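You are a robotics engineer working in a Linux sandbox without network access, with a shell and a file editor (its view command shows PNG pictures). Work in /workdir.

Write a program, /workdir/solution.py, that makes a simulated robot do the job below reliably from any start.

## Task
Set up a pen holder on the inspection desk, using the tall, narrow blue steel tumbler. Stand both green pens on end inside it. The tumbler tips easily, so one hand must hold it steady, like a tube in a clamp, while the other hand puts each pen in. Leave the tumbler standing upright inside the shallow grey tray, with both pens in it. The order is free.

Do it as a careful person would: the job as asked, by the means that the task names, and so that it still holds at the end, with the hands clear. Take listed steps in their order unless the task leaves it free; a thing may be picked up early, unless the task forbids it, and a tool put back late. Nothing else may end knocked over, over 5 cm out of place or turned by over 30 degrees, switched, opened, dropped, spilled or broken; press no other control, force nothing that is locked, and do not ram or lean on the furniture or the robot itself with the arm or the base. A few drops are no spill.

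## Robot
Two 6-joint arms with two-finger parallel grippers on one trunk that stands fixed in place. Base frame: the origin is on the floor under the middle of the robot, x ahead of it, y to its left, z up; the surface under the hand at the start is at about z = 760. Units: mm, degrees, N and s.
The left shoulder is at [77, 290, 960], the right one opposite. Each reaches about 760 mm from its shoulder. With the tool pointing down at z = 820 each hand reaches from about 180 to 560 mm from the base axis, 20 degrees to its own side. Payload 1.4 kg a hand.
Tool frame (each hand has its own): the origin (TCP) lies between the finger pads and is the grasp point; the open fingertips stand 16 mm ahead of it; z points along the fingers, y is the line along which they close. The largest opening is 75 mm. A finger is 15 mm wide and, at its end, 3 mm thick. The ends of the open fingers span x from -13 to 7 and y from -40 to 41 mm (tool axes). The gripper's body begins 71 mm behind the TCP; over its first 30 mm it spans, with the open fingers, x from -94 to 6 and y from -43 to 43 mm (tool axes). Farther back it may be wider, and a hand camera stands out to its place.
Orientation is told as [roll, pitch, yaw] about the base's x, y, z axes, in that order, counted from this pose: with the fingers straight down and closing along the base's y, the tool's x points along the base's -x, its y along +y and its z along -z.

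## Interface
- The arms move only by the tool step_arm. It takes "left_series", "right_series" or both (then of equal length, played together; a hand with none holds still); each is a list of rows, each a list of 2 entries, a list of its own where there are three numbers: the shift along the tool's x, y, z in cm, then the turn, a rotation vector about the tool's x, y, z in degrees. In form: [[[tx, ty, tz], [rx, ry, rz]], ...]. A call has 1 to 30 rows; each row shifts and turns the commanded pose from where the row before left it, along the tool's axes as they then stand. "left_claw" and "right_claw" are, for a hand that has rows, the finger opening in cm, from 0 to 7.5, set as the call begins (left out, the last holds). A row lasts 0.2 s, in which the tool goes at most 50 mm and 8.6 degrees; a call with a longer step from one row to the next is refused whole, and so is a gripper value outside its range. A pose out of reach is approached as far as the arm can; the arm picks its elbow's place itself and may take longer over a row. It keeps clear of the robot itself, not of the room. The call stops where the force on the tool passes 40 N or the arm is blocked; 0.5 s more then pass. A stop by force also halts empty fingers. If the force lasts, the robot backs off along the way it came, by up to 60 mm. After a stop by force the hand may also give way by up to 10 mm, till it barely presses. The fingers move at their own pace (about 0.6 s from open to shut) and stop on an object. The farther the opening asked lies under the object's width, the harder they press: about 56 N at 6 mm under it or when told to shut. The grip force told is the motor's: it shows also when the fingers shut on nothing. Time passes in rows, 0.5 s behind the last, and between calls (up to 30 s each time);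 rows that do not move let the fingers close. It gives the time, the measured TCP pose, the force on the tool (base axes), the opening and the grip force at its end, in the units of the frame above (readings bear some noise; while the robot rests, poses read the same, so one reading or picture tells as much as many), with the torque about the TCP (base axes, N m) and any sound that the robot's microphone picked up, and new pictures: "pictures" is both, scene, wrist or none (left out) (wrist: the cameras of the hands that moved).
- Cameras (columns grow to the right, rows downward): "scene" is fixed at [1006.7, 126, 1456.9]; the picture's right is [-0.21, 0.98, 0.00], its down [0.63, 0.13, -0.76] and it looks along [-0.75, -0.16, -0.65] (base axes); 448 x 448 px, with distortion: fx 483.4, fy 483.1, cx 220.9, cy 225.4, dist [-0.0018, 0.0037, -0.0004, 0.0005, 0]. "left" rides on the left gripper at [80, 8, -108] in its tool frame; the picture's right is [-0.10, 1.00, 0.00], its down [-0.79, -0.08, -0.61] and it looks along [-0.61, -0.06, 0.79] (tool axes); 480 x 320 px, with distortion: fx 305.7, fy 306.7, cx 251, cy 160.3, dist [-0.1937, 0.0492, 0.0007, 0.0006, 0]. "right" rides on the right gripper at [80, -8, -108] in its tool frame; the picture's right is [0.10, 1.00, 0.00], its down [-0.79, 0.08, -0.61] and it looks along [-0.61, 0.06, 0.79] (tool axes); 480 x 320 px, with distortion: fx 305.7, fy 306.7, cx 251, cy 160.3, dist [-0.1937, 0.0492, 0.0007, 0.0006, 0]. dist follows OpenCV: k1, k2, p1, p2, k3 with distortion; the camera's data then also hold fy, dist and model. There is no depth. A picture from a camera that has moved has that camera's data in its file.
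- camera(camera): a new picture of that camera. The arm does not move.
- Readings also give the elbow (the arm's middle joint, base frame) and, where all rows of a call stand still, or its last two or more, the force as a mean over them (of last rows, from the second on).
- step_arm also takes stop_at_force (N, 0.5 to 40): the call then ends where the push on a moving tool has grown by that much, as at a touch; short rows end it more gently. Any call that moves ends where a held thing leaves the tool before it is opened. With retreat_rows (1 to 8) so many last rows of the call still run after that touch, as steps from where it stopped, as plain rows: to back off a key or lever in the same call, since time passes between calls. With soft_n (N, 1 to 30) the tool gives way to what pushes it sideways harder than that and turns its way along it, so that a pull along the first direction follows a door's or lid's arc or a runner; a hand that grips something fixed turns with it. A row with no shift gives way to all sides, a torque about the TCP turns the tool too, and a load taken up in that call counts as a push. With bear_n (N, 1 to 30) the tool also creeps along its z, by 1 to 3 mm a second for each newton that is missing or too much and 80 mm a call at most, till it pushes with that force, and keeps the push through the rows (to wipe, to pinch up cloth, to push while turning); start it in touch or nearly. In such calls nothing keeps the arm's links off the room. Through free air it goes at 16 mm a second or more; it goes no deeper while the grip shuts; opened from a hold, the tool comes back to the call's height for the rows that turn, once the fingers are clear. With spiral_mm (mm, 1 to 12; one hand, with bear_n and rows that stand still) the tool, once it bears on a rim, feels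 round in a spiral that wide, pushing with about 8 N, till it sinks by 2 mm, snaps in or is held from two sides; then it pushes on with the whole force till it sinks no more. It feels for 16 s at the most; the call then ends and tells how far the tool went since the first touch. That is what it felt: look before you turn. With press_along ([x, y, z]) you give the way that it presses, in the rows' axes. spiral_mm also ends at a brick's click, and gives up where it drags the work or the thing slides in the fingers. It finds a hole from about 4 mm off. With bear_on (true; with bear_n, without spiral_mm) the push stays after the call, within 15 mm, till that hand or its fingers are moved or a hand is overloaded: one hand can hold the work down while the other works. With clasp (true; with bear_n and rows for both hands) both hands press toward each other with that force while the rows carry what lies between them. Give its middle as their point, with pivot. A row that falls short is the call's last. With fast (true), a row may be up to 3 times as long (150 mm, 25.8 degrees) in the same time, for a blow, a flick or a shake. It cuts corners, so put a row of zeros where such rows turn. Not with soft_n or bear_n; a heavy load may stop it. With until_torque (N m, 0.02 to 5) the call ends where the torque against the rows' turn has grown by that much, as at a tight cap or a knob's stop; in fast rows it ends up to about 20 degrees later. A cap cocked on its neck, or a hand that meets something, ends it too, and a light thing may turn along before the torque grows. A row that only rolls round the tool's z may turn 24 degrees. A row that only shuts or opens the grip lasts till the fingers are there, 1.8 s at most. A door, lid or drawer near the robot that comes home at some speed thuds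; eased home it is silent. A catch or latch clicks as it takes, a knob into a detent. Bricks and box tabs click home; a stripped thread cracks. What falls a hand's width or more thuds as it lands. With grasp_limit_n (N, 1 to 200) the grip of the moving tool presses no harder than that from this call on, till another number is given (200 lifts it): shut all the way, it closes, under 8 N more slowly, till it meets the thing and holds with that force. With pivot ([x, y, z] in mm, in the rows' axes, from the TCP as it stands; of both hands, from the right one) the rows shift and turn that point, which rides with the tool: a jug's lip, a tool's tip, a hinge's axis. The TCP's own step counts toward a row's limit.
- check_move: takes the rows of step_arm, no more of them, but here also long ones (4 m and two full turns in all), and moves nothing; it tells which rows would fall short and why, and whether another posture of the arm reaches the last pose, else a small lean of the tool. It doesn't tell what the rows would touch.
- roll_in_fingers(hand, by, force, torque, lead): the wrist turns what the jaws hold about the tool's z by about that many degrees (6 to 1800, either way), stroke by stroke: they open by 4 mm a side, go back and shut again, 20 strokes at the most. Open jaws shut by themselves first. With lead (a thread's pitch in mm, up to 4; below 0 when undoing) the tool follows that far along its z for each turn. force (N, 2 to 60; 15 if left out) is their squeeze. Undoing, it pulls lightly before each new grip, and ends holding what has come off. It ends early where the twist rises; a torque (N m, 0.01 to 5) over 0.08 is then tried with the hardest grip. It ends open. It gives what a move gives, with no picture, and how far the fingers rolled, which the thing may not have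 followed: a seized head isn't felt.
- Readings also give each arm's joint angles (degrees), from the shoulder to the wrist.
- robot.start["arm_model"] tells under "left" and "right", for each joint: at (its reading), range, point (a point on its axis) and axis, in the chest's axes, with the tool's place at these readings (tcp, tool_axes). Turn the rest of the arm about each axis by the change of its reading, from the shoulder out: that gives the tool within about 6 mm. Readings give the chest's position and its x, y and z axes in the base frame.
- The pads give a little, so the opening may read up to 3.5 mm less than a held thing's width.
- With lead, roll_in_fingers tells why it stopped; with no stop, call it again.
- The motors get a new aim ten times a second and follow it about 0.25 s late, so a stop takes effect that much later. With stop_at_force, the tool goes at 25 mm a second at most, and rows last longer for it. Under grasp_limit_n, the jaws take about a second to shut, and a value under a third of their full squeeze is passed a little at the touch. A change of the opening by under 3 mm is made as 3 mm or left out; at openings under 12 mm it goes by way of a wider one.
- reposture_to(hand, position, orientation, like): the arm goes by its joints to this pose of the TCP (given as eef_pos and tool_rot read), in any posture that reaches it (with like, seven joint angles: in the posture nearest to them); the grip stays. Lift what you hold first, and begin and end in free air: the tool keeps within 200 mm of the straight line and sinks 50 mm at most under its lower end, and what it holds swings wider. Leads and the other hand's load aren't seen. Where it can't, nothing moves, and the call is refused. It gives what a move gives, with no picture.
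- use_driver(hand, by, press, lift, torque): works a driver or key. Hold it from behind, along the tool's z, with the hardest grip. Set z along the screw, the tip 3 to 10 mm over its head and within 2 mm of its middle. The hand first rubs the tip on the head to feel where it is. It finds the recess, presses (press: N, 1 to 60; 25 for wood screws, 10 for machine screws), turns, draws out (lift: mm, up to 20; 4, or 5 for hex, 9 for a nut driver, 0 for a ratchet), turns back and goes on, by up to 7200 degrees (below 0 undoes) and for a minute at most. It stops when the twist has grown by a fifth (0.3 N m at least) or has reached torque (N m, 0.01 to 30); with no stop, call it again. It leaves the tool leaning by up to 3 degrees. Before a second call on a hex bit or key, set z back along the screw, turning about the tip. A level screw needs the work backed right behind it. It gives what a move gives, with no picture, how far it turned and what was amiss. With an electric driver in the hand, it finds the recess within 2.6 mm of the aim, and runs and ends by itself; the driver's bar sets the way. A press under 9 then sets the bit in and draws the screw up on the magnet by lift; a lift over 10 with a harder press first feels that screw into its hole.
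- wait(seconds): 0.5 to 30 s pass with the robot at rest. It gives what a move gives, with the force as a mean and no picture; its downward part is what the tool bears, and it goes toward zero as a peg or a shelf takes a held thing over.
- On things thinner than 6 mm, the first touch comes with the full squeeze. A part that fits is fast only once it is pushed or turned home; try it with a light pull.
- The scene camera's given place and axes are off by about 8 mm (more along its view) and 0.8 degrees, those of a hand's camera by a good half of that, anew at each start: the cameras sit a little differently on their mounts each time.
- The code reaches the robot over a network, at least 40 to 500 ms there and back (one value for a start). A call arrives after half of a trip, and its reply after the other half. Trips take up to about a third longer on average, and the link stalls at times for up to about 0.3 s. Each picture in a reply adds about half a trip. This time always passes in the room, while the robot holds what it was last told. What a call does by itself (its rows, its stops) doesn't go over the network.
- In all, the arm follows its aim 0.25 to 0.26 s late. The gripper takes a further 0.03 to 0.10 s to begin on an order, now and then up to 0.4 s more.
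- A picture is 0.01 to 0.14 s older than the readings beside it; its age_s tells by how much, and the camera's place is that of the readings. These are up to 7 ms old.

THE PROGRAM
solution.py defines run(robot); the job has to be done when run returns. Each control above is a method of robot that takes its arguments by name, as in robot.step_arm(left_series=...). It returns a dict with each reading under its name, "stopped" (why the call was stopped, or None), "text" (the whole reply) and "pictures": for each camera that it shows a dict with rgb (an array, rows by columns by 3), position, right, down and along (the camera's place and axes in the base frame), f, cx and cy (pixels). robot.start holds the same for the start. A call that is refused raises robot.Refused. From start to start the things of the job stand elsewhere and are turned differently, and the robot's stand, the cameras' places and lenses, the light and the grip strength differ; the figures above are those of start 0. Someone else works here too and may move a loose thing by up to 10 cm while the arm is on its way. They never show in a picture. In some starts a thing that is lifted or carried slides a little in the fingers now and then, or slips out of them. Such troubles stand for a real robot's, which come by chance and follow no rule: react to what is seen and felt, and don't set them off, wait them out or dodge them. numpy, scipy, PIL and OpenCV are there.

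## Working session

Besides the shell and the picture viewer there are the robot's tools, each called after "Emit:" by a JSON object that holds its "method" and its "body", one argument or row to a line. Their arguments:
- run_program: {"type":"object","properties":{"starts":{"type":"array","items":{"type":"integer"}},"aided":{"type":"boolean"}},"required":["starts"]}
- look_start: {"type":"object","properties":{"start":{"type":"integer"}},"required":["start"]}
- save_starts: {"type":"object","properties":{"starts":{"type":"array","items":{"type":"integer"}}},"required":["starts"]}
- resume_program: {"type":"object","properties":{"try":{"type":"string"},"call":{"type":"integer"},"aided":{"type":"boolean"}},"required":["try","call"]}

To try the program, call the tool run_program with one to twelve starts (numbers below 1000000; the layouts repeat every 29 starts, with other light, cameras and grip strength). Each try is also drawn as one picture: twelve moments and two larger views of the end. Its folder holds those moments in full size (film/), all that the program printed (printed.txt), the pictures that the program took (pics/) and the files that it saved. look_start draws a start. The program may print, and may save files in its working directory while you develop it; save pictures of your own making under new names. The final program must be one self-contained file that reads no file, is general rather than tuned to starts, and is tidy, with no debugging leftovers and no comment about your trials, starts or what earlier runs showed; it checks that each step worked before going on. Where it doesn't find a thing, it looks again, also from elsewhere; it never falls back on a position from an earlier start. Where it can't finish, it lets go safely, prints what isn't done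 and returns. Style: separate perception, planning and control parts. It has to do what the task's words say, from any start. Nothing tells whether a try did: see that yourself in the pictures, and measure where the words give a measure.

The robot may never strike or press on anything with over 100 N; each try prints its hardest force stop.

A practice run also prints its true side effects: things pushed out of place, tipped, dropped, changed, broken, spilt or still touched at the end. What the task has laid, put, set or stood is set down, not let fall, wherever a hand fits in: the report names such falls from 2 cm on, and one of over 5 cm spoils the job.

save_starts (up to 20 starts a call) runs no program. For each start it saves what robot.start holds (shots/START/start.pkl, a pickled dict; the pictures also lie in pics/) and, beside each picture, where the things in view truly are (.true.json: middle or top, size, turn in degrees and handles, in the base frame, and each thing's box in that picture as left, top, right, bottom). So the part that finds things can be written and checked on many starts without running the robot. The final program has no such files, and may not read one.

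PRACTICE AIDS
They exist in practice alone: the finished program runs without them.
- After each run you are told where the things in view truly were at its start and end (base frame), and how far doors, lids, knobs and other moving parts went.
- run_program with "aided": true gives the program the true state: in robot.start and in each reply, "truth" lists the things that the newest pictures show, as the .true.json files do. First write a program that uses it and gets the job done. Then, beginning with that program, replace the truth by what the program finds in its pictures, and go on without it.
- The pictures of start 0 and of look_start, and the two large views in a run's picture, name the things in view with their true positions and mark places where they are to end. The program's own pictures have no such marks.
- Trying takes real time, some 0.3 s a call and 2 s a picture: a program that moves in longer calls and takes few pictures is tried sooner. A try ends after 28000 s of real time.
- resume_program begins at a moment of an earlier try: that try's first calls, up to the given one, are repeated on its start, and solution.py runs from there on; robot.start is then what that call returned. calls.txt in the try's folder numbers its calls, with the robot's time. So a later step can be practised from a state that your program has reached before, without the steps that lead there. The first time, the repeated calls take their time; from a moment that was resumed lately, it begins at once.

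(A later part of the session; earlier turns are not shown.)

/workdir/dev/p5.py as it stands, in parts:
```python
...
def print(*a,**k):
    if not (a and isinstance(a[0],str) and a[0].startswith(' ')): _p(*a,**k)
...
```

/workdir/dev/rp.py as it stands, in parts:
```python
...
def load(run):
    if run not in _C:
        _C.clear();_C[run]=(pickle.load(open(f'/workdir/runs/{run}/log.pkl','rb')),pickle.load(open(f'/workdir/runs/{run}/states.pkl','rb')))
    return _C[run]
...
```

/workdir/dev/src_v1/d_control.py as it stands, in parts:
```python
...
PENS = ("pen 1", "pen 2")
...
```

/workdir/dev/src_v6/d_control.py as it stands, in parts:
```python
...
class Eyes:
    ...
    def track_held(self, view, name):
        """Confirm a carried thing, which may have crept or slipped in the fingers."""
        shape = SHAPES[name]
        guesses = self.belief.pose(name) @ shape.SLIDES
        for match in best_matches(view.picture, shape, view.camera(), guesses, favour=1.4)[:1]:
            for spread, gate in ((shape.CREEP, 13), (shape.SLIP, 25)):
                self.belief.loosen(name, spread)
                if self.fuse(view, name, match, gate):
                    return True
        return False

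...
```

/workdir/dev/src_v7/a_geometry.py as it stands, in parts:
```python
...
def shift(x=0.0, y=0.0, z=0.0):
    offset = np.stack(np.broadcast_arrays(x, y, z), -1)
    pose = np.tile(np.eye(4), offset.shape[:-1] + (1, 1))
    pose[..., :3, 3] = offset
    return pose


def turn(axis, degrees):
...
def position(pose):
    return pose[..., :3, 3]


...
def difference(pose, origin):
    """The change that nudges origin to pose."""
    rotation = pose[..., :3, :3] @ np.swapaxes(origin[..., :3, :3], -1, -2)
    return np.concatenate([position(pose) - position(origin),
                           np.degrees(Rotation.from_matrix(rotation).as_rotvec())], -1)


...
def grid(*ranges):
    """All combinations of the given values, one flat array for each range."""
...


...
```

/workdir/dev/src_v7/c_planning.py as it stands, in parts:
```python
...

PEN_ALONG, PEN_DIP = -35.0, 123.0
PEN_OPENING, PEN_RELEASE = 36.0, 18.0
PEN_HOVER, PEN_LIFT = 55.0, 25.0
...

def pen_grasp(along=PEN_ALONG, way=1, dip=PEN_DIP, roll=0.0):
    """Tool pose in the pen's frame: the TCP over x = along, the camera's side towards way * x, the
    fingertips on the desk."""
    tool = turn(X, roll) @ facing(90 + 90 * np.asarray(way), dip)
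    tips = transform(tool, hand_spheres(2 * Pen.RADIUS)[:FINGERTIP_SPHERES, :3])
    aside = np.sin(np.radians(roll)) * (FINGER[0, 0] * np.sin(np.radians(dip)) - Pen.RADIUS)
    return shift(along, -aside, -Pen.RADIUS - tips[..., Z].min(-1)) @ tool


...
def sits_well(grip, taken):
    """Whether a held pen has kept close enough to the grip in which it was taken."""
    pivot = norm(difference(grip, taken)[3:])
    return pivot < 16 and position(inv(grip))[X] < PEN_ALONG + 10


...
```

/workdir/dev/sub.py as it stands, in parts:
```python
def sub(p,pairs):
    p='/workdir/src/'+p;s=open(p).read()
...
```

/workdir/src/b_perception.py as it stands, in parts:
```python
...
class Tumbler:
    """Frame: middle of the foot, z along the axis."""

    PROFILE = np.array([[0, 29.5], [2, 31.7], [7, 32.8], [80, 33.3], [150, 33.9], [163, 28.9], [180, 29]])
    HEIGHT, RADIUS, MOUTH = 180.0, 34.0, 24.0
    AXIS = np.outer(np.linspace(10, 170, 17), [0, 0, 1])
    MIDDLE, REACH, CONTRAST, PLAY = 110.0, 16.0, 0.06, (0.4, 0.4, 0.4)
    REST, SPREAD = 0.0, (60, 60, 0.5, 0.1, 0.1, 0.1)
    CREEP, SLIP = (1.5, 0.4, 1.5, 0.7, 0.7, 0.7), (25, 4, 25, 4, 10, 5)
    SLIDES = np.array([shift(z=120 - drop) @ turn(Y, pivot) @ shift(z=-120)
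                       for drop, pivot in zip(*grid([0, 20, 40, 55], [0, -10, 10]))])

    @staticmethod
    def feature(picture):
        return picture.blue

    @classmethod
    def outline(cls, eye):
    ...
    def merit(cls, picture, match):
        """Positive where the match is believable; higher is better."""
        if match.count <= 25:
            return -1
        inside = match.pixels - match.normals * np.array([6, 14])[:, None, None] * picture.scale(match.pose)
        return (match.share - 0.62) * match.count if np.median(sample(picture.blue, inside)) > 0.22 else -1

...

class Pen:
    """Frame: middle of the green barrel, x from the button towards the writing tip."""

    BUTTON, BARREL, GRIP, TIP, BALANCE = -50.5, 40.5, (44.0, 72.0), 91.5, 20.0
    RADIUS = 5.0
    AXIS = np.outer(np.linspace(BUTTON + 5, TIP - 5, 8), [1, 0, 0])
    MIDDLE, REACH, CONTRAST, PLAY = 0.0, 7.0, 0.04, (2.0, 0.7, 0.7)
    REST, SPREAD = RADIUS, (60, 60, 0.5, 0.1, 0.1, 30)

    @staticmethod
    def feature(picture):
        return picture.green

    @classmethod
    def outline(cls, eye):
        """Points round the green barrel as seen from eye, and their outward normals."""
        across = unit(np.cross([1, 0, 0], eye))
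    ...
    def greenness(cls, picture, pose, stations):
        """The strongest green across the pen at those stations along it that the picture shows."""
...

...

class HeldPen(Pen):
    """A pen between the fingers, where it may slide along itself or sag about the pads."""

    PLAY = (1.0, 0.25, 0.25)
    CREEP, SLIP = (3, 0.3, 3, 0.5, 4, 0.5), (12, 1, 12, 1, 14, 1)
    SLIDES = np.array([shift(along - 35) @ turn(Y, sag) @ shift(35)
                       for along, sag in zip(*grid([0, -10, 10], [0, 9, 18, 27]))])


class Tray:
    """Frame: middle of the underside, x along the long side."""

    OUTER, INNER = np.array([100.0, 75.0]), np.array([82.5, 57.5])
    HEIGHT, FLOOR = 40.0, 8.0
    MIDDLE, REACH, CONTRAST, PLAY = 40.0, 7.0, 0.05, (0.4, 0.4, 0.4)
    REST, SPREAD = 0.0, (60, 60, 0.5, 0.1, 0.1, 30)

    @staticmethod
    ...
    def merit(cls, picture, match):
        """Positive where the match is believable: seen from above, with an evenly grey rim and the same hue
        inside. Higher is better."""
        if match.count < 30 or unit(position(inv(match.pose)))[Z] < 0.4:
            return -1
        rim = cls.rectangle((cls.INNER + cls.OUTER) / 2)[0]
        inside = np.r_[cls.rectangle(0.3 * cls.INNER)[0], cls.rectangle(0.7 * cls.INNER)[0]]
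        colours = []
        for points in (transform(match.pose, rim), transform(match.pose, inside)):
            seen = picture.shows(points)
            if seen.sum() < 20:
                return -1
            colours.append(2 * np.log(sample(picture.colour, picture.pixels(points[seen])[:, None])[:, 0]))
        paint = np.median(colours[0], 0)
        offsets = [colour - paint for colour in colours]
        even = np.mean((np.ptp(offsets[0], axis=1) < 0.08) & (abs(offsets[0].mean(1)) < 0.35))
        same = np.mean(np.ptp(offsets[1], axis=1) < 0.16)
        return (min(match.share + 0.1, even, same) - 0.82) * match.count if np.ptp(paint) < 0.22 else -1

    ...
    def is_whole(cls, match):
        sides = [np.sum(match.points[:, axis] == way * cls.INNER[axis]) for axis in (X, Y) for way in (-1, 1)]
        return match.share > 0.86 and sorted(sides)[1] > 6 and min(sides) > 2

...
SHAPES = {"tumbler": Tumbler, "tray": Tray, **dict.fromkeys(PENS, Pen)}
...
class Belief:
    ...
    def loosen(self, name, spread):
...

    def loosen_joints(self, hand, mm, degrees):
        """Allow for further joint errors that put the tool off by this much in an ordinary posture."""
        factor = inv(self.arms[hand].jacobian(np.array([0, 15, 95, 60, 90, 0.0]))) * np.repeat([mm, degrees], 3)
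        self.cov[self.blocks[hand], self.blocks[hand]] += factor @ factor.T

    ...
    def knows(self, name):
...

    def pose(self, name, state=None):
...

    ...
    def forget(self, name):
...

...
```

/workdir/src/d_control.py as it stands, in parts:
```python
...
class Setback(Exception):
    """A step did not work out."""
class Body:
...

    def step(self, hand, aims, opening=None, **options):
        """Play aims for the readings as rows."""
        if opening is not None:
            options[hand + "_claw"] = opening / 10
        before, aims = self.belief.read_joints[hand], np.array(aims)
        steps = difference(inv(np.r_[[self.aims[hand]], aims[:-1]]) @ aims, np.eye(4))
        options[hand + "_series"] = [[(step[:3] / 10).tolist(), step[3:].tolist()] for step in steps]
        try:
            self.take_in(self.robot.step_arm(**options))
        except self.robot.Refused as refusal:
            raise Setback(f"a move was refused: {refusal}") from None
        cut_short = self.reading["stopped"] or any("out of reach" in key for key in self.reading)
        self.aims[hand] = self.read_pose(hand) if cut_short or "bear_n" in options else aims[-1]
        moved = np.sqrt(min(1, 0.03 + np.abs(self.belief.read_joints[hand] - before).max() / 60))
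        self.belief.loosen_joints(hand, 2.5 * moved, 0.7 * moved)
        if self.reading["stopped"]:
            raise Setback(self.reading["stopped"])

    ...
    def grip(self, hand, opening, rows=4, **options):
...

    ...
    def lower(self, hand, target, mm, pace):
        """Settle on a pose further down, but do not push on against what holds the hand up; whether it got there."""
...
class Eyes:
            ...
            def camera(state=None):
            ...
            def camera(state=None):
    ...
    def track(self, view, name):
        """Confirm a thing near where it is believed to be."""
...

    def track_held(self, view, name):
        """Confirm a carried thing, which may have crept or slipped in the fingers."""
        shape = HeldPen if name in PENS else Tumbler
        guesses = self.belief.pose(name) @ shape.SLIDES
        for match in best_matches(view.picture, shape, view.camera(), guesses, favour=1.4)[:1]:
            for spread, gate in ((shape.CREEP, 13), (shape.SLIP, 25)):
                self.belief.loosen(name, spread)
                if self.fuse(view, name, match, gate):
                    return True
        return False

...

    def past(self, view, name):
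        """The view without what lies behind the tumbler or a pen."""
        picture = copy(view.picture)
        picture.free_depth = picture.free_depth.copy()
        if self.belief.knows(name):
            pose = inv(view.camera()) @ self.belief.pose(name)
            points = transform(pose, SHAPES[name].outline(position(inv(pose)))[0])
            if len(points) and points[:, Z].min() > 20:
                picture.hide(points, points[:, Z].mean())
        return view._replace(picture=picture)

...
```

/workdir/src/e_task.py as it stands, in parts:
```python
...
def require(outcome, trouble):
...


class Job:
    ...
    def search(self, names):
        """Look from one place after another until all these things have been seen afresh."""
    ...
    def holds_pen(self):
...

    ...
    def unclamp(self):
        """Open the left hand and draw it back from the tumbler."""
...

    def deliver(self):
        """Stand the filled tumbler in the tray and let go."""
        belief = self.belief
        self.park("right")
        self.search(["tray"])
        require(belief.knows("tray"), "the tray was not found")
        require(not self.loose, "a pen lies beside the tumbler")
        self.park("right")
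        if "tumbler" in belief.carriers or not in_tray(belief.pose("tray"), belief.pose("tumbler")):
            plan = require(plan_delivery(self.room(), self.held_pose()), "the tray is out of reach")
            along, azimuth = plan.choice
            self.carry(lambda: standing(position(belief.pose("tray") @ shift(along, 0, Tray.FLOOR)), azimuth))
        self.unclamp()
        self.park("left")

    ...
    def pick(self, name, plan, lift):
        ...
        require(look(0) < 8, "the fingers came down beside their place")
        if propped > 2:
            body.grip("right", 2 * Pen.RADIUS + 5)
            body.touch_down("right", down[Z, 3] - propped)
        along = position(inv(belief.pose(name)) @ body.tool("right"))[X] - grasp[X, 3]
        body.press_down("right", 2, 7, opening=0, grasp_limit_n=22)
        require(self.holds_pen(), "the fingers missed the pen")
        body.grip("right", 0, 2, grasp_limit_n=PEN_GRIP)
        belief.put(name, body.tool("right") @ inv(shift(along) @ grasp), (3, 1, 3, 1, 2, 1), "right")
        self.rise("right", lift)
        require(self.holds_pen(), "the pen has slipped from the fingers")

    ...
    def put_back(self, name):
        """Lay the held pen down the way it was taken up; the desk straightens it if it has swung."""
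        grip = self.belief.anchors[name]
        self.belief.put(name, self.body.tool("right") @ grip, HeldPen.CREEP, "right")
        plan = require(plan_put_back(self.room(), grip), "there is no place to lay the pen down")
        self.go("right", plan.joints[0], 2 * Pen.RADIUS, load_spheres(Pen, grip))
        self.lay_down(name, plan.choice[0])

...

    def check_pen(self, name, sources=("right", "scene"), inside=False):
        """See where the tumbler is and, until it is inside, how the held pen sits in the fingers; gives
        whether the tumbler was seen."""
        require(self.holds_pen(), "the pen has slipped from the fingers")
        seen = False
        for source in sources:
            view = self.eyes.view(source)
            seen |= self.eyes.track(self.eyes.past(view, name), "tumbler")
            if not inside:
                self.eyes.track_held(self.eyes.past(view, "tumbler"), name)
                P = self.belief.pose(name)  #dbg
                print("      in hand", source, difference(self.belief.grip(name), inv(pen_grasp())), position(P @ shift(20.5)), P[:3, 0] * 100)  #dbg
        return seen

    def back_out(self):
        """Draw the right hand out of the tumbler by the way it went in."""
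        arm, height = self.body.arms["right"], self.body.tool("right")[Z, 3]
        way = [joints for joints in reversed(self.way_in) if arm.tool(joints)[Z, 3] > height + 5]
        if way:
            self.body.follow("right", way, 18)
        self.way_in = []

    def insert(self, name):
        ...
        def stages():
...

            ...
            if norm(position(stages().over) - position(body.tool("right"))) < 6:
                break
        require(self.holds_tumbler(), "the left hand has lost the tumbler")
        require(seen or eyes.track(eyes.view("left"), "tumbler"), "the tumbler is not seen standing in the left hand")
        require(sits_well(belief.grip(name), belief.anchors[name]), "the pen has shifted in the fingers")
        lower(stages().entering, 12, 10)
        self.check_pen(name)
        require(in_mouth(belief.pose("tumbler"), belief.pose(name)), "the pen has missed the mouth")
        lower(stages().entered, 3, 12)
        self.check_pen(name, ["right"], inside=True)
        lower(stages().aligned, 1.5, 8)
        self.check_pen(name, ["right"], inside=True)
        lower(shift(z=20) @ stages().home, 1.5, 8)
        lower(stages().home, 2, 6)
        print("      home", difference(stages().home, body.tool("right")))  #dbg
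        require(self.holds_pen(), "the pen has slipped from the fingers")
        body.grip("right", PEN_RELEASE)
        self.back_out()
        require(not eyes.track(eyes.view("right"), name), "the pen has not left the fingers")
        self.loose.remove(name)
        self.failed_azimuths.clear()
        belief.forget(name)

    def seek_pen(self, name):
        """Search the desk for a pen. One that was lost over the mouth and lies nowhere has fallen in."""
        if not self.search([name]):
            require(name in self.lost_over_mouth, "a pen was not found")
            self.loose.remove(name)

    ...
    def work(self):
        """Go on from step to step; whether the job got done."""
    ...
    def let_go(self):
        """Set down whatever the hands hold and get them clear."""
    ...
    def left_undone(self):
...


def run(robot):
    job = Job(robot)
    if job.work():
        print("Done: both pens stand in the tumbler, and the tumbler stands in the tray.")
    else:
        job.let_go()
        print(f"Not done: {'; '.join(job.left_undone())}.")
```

View /workdir/pics/m1.png

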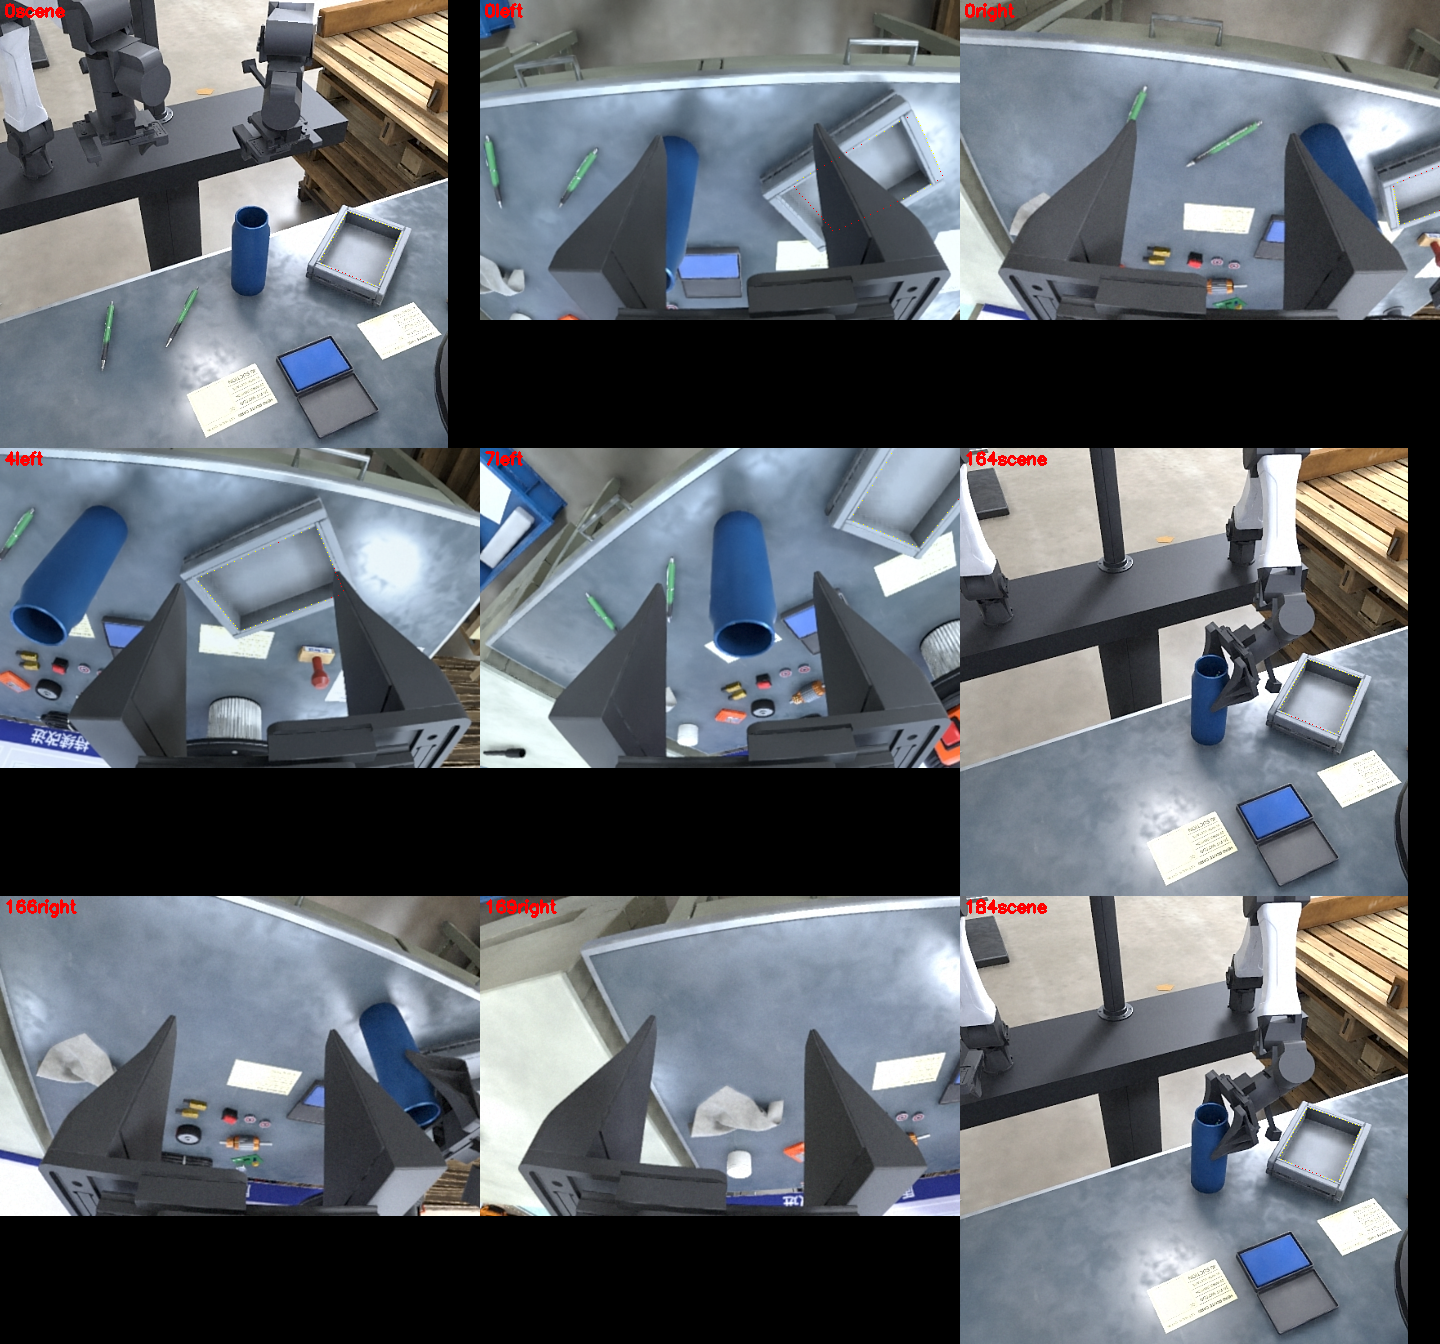

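```bash
cd /workdir; python3 - <<'E'
exec(open('/workdir/dev/sub.py').read())
s=open('src/b_perception.py').read()
i=s.index('class HeldPen(Pen):');j=s.index('class Tray:')
open('src/b_perception.py','w').write(s[:i]+s[j:])
sub('b_perception.py',[
('''    CREEP, SLIP = (1.5, 0.4, 1.5, 0.7, 0.7, 0.7), (25, 4, 25, 4, 10, 5)
''','''    CREEP, SLIP = np.diag([1.5, 0.4, 1.5, 0.7, 0.7, 0.7]), np.diag([25, 4, 25, 5, 10, 4])
'''),
('if match.count <= 25:','if match.count < 13:'),
('''class Pen:
    """Frame''','''PEN_PINCH = -35.0


def pinched_motions(slide, sag, other):
    """Likely changes of a pen pinched near its button: along itself, round the pads, and a little in every way."""
    return np.r_[[[slide, 0, 0, 0, 0, 0], [0, 0, np.radians(sag) * PEN_PINCH, 0, sag, 0]], other * np.eye(6)]


class Pen:
    """Frame'''),
('''    REST, SPREAD = RADIUS, (60, 60, 0.5, 0.1, 0.1, 30)
''','''    REST, SPREAD, GRASPED = RADIUS, (60, 60, 0.5, 0.1, 0.1, 30), (3, 1, 3, 1, 2, 1)
    CREEP, SLIP = pinched_motions(3, 4, 0.4), pinched_motions(10, 14, 0.8)
    SLIDES = np.array([shift(along + PEN_PINCH) @ turn(Y, sag) @ shift(-PEN_PINCH)
                       for along, sag in zip(*grid([0, -10, 10], [0, 9, 18, 27]))])
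'''),
('if np.ptp(paint) < 0.22 else','if np.ptp(paint) < 0.33 else'),
('return match.share > 0.86 and','return match.share > 0.8 and'),
('''    def loosen_joints(self''','''    def loosen_grip(self, name, motions):
        """Allow for a carried thing to have moved in the fingers; each row is a likely change in its own axes."""
        motions = motions @ block_diag(*[self.grip(name)[:3, :3].T] * 2)
        self.cov[self.blocks[name], self.blocks[name]] += motions.T @ motions

    def loosen_joints(self'''),
])
sub('c_planning.py',[
('PEN_ALONG, PEN_DIP = -35.0, 123.0\n','PEN_DIP = 123.0\n'),
('def pen_grasp(along=PEN_ALONG,','def pen_grasp(along=PEN_PINCH,'),
('< PEN_ALONG + 10','< PEN_PINCH + 10'),
])
sub('d_control.py',[
('shape = HeldPen if name in PENS else Tumbler','shape = SHAPES[name]'),
('''            for spread, gate in ((shape.CREEP, 13), (shape.SLIP, 25)):
                self.belief.loosen(name, spread)
''','''            for motions, gate in ((shape.CREEP, 13), (shape.SLIP, 25)):
                self.belief.loosen_grip(name, motions)
'''),
('''    def past(self, view, name):''','''    def sees_outside(self, view, name):
        """Whether a held pen shows in a picture where the tumbler's wall would hide it if it were inside."""
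        pen = self.belief.pose(name)
        under_rim = position(inv(self.belief.pose("tumbler")) @ pen)[Z] - Tumbler.HEIGHT + np.linspace(12, 36, 8)
        green = Pen.greenness(view.picture, inv(view.camera()) @ pen, under_rim)
        print("      outside?", green.round(1))  #dbg
        return np.sum(green > 0.08) > 0.6 * len(green)

    def past(self, view, name):'''),
('''    def step(self, hand''','''    def heard_thud(self):
        return "thud" in str(self.reading.get("heard"))

    def step(self, hand'''),
])
s=open('src/e_task.py').read()
i=s.index('    def check_pen(');j=s.index('    def back_out(')
s=s[:i]+'''    def check_pen(self, name):
        """See where the tumbler is and how the held pen sits in the fingers; gives whether the tumbler was seen.
        The hand's own camera lies in the plane in which the pen sags, so it cannot tell how far it has."""
        eyes = self.eyes
        require(self.holds_pen(), "the pen has slipped from the fingers")
        own, scene = eyes.view("right"), eyes.view("scene")
        seen = [eyes.track(eyes.past(view, name), "tumbler") for view in (own, scene)]
        eyes.track(eyes.past(own, "tumbler"), name)
        eyes.track_held(eyes.past(scene, "tumbler"), name)
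        P = self.belief.pose(name)  #dbg
        print("      in hand", "scene", difference(self.belief.grip(name), inv(pen_grasp())), position(P @ shift(20.5)), P[:3, 0] * 100)  #dbg
        return any(seen)

    def check_inside(self, name):
        """See where the tumbler's mouth is, and that the held pen has gone into it."""
        require(self.holds_pen(), "the pen has slipped from the fingers")
        view = self.eyes.view("right")
        self.eyes.track(self.eyes.past(view, name), "tumbler")
        require(not self.eyes.sees_outside(view, name), "the pen is outside the tumbler")

'''+s[j:]
open('src/e_task.py','w').write(s)
sub('e_task.py',[
('grip, HeldPen.CREEP, "right")','grip, Pen.GRASPED, "right")'),
('inv(shift(along) @ grasp), (3, 1, 3, 1, 2, 1), "right")','inv(shift(along) @ grasp), Pen.GRASPED, "right")'),
('''        lower(stages().entered, 3, 12)
        self.check_pen(name, ["right"], inside=True)
        lower(stages().aligned, 1.5, 8)
        self.check_pen(name, ["right"], inside=True)
''','''        lower(stages().entered, 3, 12)
        self.check_inside(name)
        lower(stages().aligned, 1.5, 8)
        self.check_inside(name)
'''),
('''        body.grip("right", PEN_RELEASE)
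        self.back_out()
        require(not eyes''','''        body.grip("right", PEN_RELEASE)
        if body.heard_thud():
            self.lost_over_mouth.add(name)
            belief.forget(name)
            raise Setback("the pen was heard to fall")
        self.back_out()
        require(not eyes'''),
('''One that was lost over the mouth and lies nowhere has fallen in."""''','''One that was lost over the mouth and lies nowhere is taken to be inside."""'''),
('''        require(belief.knows("tray"), "the tray was not found")
''','''        if not belief.knows("tray"):
            self.unclamp()
            require(self.search(["tray"]), "the tray was not found")
            return
'''),
('''    if job.work():
        print("Done: both pens stand in the tumbler, and the tumbler stands in the tray.")
    else:
        job.let_go()
        print(f"Not done: {'; '.join(job.left_undone())}.")''','''    if not job.work():
        job.let_go()
        print(f"Not done: {'; '.join(job.left_undone())}.")
    elif job.lost_over_mouth:
        print("Not sure: the tumbler stands in the tray, but a pen was lost at its mouth and may not be inside.")
    else:
        print("Done: both pens stand in the tumbler, and the tumbler stands in the tray.")'''),
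])
E
grep -n "PEN_ALONG\|HeldPen" src/*.py; python3 build.py dev; awk 'length>120 && !/#dbg/' src/*.py; python3 - <<'E'
import pickle
L=pickle.load(open('/workdir/runs/020_start111/log.pkl','rb'));r=L[151][2];print(repr(r['heard']),r['text'][-200:])
E
```

```text
2043 lines
'thud'  [123.1, -259.9, 1218.0]
right joints allow a turn about the tool's z of: [160.0, -80.0]
chest position: [-0.0, -0.0, 959.9]
chest axes: [[1.0, 0.0, 0.0], [0.0, 1.0, 0.0], [0.0, 0.0, 1.0]]
heard: thud
```

```bash
cd /workdir; rm -rf dev/src_v7; cp -r src dev/src_v7
```

```text
(no output)
```

Emit:
{"method": "run_program", "body": {
  "starts": [111,110,109,113,114,115,116,117,118,119],
  "aided": true
}}

```text
start 111: the program ran to its end; ended at 306 s after 182 calls; force stops 0; side effects: none; picture: runs/021_start111/film.png
truly, at the start (base frame, mm): steel tumbler middle [400.0, 14.0, 850.0], turned -18.0 degrees; pen middle [397.0, -275.0, 765.0], turned -36.0 degrees; flask top [400.0, 14.0, 768.0], turned -18.0 degrees; pen middle [486.0, -112.0, 765.0], turned -157.0 degrees; sample tray top [522.0, 353.0, 768.0], turned 84.0 degrees; sample tray middle [522.0, 353.0, 780.0], turned 84.0 degrees; head route card middle [660.0, -50.0, 760.0], turned -87.0 degrees; ink pad middle [700.0, 100.0, 768.0], turned -90.0 degrees
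truly, at the end (base frame, mm): steel tumbler middle [529.0, 360.0, 858.0], turned 50.0 degrees; flask top [529.0, 360.0, 776.0], turned 50.0 degrees; sample tray top [522.0, 353.0, 768.0], turned 84.0 degrees; sample tray middle [522.0, 353.0, 780.0], turned 84.0 degrees; QC PASS stamp middle [660.0, 430.0, 799.0], turned -90.0 degrees; cord route card middle [660.0, 280.0, 760.0], turned -90.0 degrees
truly, parts that move: qc desk right drawer slides from 0 (shut) to 427 (open) mm: 0 at the start, 0 to 0 on the way, 0 at the end
[182] Done: both pens stand in the tumbler, and the tumbler stands in the tray.
[182] cpu 14

start 110: the program ran to its end; ended at 299 s after 197 calls; force stops 0; side effects: none; picture: runs/021_start110/film.png
truly, at the start (base frame, mm): steel tumbler middle [451.0, 54.0, 850.0], turned 5.0 degrees; pen middle [383.0, -293.0, 765.0], turned 113.0 degrees; flask top [451.0, 54.0, 768.0], turned 5.0 degrees; pen middle [478.0, -89.0, 765.0], turned -150.0 degrees; sample tray top [419.0, 384.0, 768.0], turned -84.0 degrees; sample tray middle [419.0, 384.0, 780.0], turned -84.0 degrees; head route card middle [660.0, -50.0, 760.0], turned -87.0 degrees; ink pad middle [700.0, 100.0, 768.0], turned -90.0 degrees; cord route card middle [660.0, 280.0, 760.0], turned -90.0 degrees
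truly, at the end (base frame, mm): steel tumbler middle [426.0, 389.0, 858.0], turned 62.0 degrees; flask top [426.0, 389.0, 776.0], turned 62.0 degrees; sample tray top [419.0, 384.0, 768.0], turned -84.0 degrees; sample tray middle [419.0, 384.0, 780.0], turned -84.0 degrees; QC PASS stamp middle [660.0, 430.0, 799.0], turned -90.0 degrees
truly, parts that move: qc desk left drawer slides from 0 (shut) to 427 (open) mm: 0 at the start, 0 to 0 on the way, 0 at the end; qc desk right drawer slides from 0 (shut) to 427 (open) mm: 0 at the start, 0 to 0 on the way, 0 at the end
[23] Setback: the pen is not where it was.
[197] Done: both pens stand in the tumbler, and the tumbler stands in the tray.
[197] cpu 22

start 109: the program ran to its end; ended at 361 s after 174 calls; force stops 0; side effects: none; picture: runs/021_start109/film.png
truly, at the start (base frame, mm): steel tumbler middle [455.0, 25.0, 850.0], turned -123.0 degrees; pen middle [466.0, -260.0, 765.0], turned -20.0 degrees; flask top [455.0, 25.0, 768.0], turned -123.0 degrees; pen middle [481.0, -122.0, 765.0], turned -44.0 degrees; sample tray top [488.0, 260.0, 768.0], turned 127.0 degrees; sample tray middle [488.0, 260.0, 780.0], turned 127.0 degrees; cord route card middle [660.0, 230.0, 760.0], turned -90.0 degrees; ink pad middle [700.0, 50.0, 768.0], turned -90.0 degrees
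truly, at the end (base frame, mm): steel tumbler middle [500.0, 260.0, 858.0], turned -89.0 degrees; flask top [500.0, 260.0, 776.0], turned -89.0 degrees; sample tray top [488.0, 260.0, 768.0], turned 127.0 degrees; sample tray middle [488.0, 260.0, 780.0], turned 127.0 degrees; QC PASS stamp middle [660.0, 380.0, 799.0], turned -90.0 degrees; cord route card middle [660.0, 230.0, 760.0], turned -90.0 degrees
truly, parts that move: qc desk left drawer slides from 0 (shut) to 427 (open) mm: 0 at the start, 0 to 0 on the way, 0 at the end; qc desk right drawer slides from 0 (shut) to 427 (open) mm: 0 at the start, 0 to 0 on the way, 0 at the end
[19] Setback: the pen has been moved.
[174] Done: both pens stand in the tumbler, and the tumbler stands in the tray.
[174] cpu 14

start 113: the program ran to its end; ended at 411 s after 273 calls; force stops 0; side effects: none; picture: runs/021_start113/film.png
truly, at the start (base frame, mm): steel tumbler middle [459.0, -35.0, 850.0], turned -55.0 degrees; pen middle [489.0, -263.0, 765.0], turned 2.0 degrees; flask top [459.0, -35.0, 768.0], turned -55.0 degrees; pen middle [325.0, -33.0, 765.0], turned 104.0 degrees; sample tray top [421.0, 181.0, 768.0], turned -122.0 degrees; sample tray middle [421.0, 181.0, 780.0], turned -122.0 degrees; head route card middle [610.0, -100.0, 760.0], turned -87.0 degrees; ink pad middle [650.0, 50.0, 768.0], turned -90.0 degrees
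truly, at the end (base frame, mm): steel tumbler middle [461.0, -38.0, 850.0], turned -54.0 degrees; pen middle [459.0, -21.0, 838.0], turned -64.0 degrees; flask top [461.0, -38.0, 768.0], turned -54.0 degrees; sample tray top [421.0, 181.0, 768.0], turned -122.0 degrees; sample tray middle [421.0, 181.0, 780.0], turned -122.0 degrees; QC PASS stamp middle [610.0, 380.0, 799.0], turned -90.0 degrees; cord route card middle [610.0, 230.0, 760.0], turned -90.0 degrees; grey rag middle [682.0, -425.0, 773.0], its own corners [[654.0, -333.0, 761.0], [716.0, -415.0, 762.0], [702.0, -538.0, 764.0], [593.0, -433.0, 762.0]], 38% lying open
truly, parts that move: qc desk right drawer slides from 0 (shut) to 427 (open) mm: 0 at the start, 0 to 0 on the way, 0 at the end
[103] Setback: the fingers missed the pen.
[117] Setback: the pen has been moved.
[135] Setback: the fingers missed the pen.
[146] Setback: the pen has been moved.
[161] Setback: the pen has been moved.
[170] Setback: the pen has been moved.
[179] Setback: the pen has been moved.
[188] Setback: the pen has been moved.
[194] Setback: the pen has been moved.
[203] Setback: the pen has been moved.
[212] Setback: the pen has been moved.
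[221] Setback: the pen has been moved.
[235] Setback: the pen has been moved.
[244] Setback: the pen has been moved.
[251] Setback: the pen has been moved.
[266] Setback: the pen has been moved.
[273] Not done: pen 1 is not in the tumbler; the tumbler does not stand in the tray.
[273] cpu 24

start 114: the program ran to its end; ended at 253 s after 161 calls; force stops 0; side effects: none; picture: runs/021_start114/film.png
truly, at the start (base frame, mm): steel tumbler middle [464.0, 77.0, 850.0], turned -155.0 degrees; pen middle [389.0, -398.0, 765.0], turned -102.0 degrees; pen middle [358.0, -178.0, 765.0], turned -155.0 degrees; sample tray top [412.0, 296.0, 768.0], turned -74.0 degrees; sample tray middle [412.0, 296.0, 780.0], turned -74.0 degrees; cord route card middle [610.0, 180.0, 760.0], turned -90.0 degrees; QC PASS stamp middle [610.0, 330.0, 799.0], turned -90.0 degrees; ink pad middle [650.0, 0.0, 768.0], turned -90.0 degrees; head route card middle [610.0, -150.0, 760.0], turned -87.0 degrees
truly, at the end (base frame, mm): steel tumbler middle [407.0, 294.0, 858.0], turned -132.0 degrees; pen middle [397.0, 289.0, 843.0], turned -48.0 degrees; sample tray top [412.0, 296.0, 768.0], turned -74.0 degrees; sample tray middle [412.0, 296.0, 780.0], turned -74.0 degrees; QC PASS stamp middle [610.0, 330.0, 799.0], turned -90.0 degrees; cord route card middle [610.0, 180.0, 760.0], turned -90.0 degrees
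truly, parts that move: qc desk left drawer slides from 0 (shut) to 427 (open) mm: 0 at the start, 0 to 0 on the way, 0 at the end; qc desk right drawer slides from 0 (shut) to 427 (open) mm: 0 at the start, 0 to 0 on the way, 0 at the end
[161] Done: both pens stand in the tumbler, and the tumbler stands in the tray.
[161] cpu 12

start 115: the program ran to its end; ended at 283 s after 167 calls; force stops 0; side effects: none; picture: runs/021_start115/film.png
truly, at the start (base frame, mm): steel tumbler middle [504.0, 107.0, 850.0], turned -112.0 degrees; pen middle [429.0, -217.0, 765.0], turned -123.0 degrees; flask top [504.0, 107.0, 768.0], turned -112.0 degrees; pen middle [431.0, -38.0, 765.0], turned -24.0 degrees; sample tray top [460.0, 269.0, 768.0], turned -88.0 degrees; sample tray middle [460.0, 269.0, 780.0], turned -88.0 degrees; QC PASS stamp middle [610.0, 430.0, 799.0], turned -90.0 degrees; head route card middle [610.0, -50.0, 760.0], turned -87.0 degrees
truly, at the end (base frame, mm): steel tumbler middle [472.0, 270.0, 858.0], turned -58.0 degrees; pen middle [475.0, 270.0, 841.0], turned -76.0 degrees; sample tray middle [460.0, 269.0, 780.0], turned -88.0 degrees; grey rag middle [682.0, -375.0, 773.0], its own corners [[654.0, -283.0, 761.0], [716.0, -365.0, 762.0], [702.0, -488.0, 764.0], [593.0, -383.0, 762.0]], 38% lying open; cord route card middle [610.0, 280.0, 760.0], turned -90.0 degrees
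truly, parts that move: qc desk left drawer slides from 0 (shut) to 427 (open) mm: 0 at the start, 0 to 0 on the way, 0 at the end; qc desk right drawer slides from 0 (shut) to 427 (open) mm: 0 at the start, 0 to 0 on the way, 0 at the end
[24] Setback: the pen has been moved.
[167] Done: both pens stand in the tumbler, and the tumbler stands in the tray.
[167] cpu 14

start 116: the program ran to its end; ended at 264 s after 175 calls; force stops 0; side effects: none; picture: runs/021_start116/film.png
truly, at the start (base frame, mm): steel tumbler middle [345.0, 8.0, 850.0], turned 156.0 degrees; pen middle [507.0, -242.0, 765.0], turned 7.0 degrees; pen middle [488.0, -130.0, 765.0], turned 154.0 degrees; sample tray top [451.0, 229.0, 768.0], turned 63.0 degrees; sample tray middle [451.0, 229.0, 780.0], turned 63.0 degrees; cord route card middle [610.0, 180.0, 760.0], turned -90.0 degrees; ink pad middle [650.0, 0.0, 768.0], turned -90.0 degrees; head route card middle [610.0, -150.0, 760.0], turned -87.0 degrees; QC PASS stamp middle [610.0, 330.0, 799.0], turned -90.0 degrees
truly, at the end (base frame, mm): steel tumbler middle [463.0, 228.0, 858.0], turned -169.0 degrees; pen middle [458.0, 236.0, 845.0], turned -66.0 degrees; sample tray middle [451.0, 229.0, 780.0], turned 63.0 degrees; QC PASS stamp middle [610.0, 330.0, 799.0], turned -90.0 degrees; grey rag middle [682.0, -475.0, 773.0], its own corners [[654.0, -383.0, 761.0], [716.0, -465.0, 762.0], [702.0, -588.0, 764.0], [593.0, -483.0, 762.0]], 38% lying open; cord route card middle [610.0, 180.0, 760.0], turned -90.0 degrees
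truly, parts that move: qc desk left drawer slides from 0 (shut) to 427 (open) mm: 0 at the start, 0 to 0 on the way, 0 at the end; qc desk right drawer slides from 0 (shut) to 427 (open) mm: 0 at the start, 0 to 0 on the way, 0 at the end
[175] Done: both pens stand in the tumbler, and the tumbler stands in the tray.
[175] cpu 13

start 117: the program ran to its end; ended at 237 s after 148 calls; force stops 0; side effects: none; picture: runs/021_start117/film.png
truly, at the start (base frame, mm): steel tumbler middle [351.0, 95.0, 850.0], turned 67.0 degrees; pen middle [294.0, -161.0, 765.0], turned -143.0 degrees; pen middle [426.0, -55.0, 765.0], turned 95.0 degrees; sample tray top [370.0, 371.0, 768.0], turned -11.0 degrees; sample tray middle [370.0, 371.0, 780.0], turned -11.0 degrees; cord route card middle [560.0, 280.0, 760.0], turned -90.0 degrees; ink pad middle [600.0, 100.0, 768.0], turned -90.0 degrees; QC PASS stamp middle [560.0, 430.0, 799.0], turned -90.0 degrees; head route card middle [560.0, -50.0, 760.0], turned -87.0 degrees; qc desk left drawer middle [494.0, 387.0, 604.0], slid to 0.0 (shut 0.0, open 427.0)
truly, at the end (base frame, mm): steel tumbler middle [384.0, 366.0, 858.0], turned 126.0 degrees; pen middle [379.0, 364.0, 841.0], turned -55.0 degrees; flask top [384.0, 366.0, 776.0], turned 126.0 degrees; sample tray middle [370.0, 371.0, 780.0], turned -11.0 degrees; QC PASS stamp middle [560.0, 430.0, 799.0], turned -90.0 degrees; cord route card middle [560.0, 280.0, 760.0], turned -90.0 degrees; grey rag middle [632.0, -375.0, 773.0], its own corners [[604.0, -283.0, 761.0], [666.0, -365.0, 762.0], [652.0, -488.0, 764.0], [543.0, -383.0, 762.0]], 38% lying open
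truly, parts that move: qc desk left drawer slides from 0 (shut) to 427 (open) mm: 0 at the start, 0 to 0 on the way, 0 at the end; qc desk right drawer slides from 0 (shut) to 427 (open) mm: 0 at the start, 0 to 0 on the way, 0 at the end
[148] Done: both pens stand in the tumbler, and the tumbler stands in the tray.
[148] cpu 12

start 118: the program ran to its end; ended at 277 s after 176 calls; force stops 0; side effects: none; picture: runs/021_start118/film.png
truly, at the start (base frame, mm): steel tumbler middle [563.0, 13.0, 850.0], turned 32.0 degrees; pen middle [558.0, -119.0, 765.0], turned -84.0 degrees; flask top [563.0, 13.0, 768.0], turned 32.0 degrees; pen middle [434.0, -45.0, 765.0], turned 59.0 degrees; sample tray top [490.0, 198.0, 768.0], turned 92.0 degrees; sample tray middle [490.0, 198.0, 780.0], turned 92.0 degrees; head route card middle [660.0, -50.0, 760.0], turned -87.0 degrees
truly, at the end (base frame, mm): steel tumbler middle [497.0, 197.0, 858.0], turned 70.0 degrees; pen middle [501.0, 199.0, 841.0], turned -48.0 degrees; pen middle [488.0, 202.0, 844.0], turned -34.0 degrees; sample tray middle [490.0, 198.0, 780.0], turned 92.0 degrees; cord route card middle [660.0, 280.0, 760.0], turned -90.0 degrees
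truly, parts that move: qc desk right drawer slides from 0 (shut) to 427 (open) mm: 0 at the start, 0 to 0 on the way, 0 at the end
[176] Done: both pens stand in the tumbler, and the tumbler stands in the tray.
[176] cpu 15

start 119: the program ran to its end; ended at 266 s after 180 calls; force stops 0; side effects: none; picture: runs/021_start119/film.png
truly, at the start (base frame, mm): steel tumbler middle [564.0, -66.0, 850.0], turned 90.0 degrees; pen middle [473.0, -352.0, 765.0], turned 135.0 degrees; flask top [564.0, -66.0, 768.0], turned 90.0 degrees; pen middle [428.0, -47.0, 765.0], turned -76.0 degrees; sample tray top [518.0, 214.0, 768.0], turned 90.0 degrees; sample tray middle [518.0, 214.0, 780.0], turned 90.0 degrees; head route card middle [660.0, -100.0, 760.0], turned -87.0 degrees
truly, at the end (base frame, mm): steel tumbler middle [525.0, 212.0, 858.0], turned 176.0 degrees; pen middle [516.0, 216.0, 845.0], turned -49.0 degrees; sample tray middle [518.0, 214.0, 780.0], turned 90.0 degrees
truly, parts that move: qc desk right drawer slides from 0 (shut) to 427 (open) mm: 0 at the start, 0 to 0 on the way, 0 at the end
[180] Done: both pens stand in the tumbler, and the tumbler stands in the tray.
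[180] cpu 13
```

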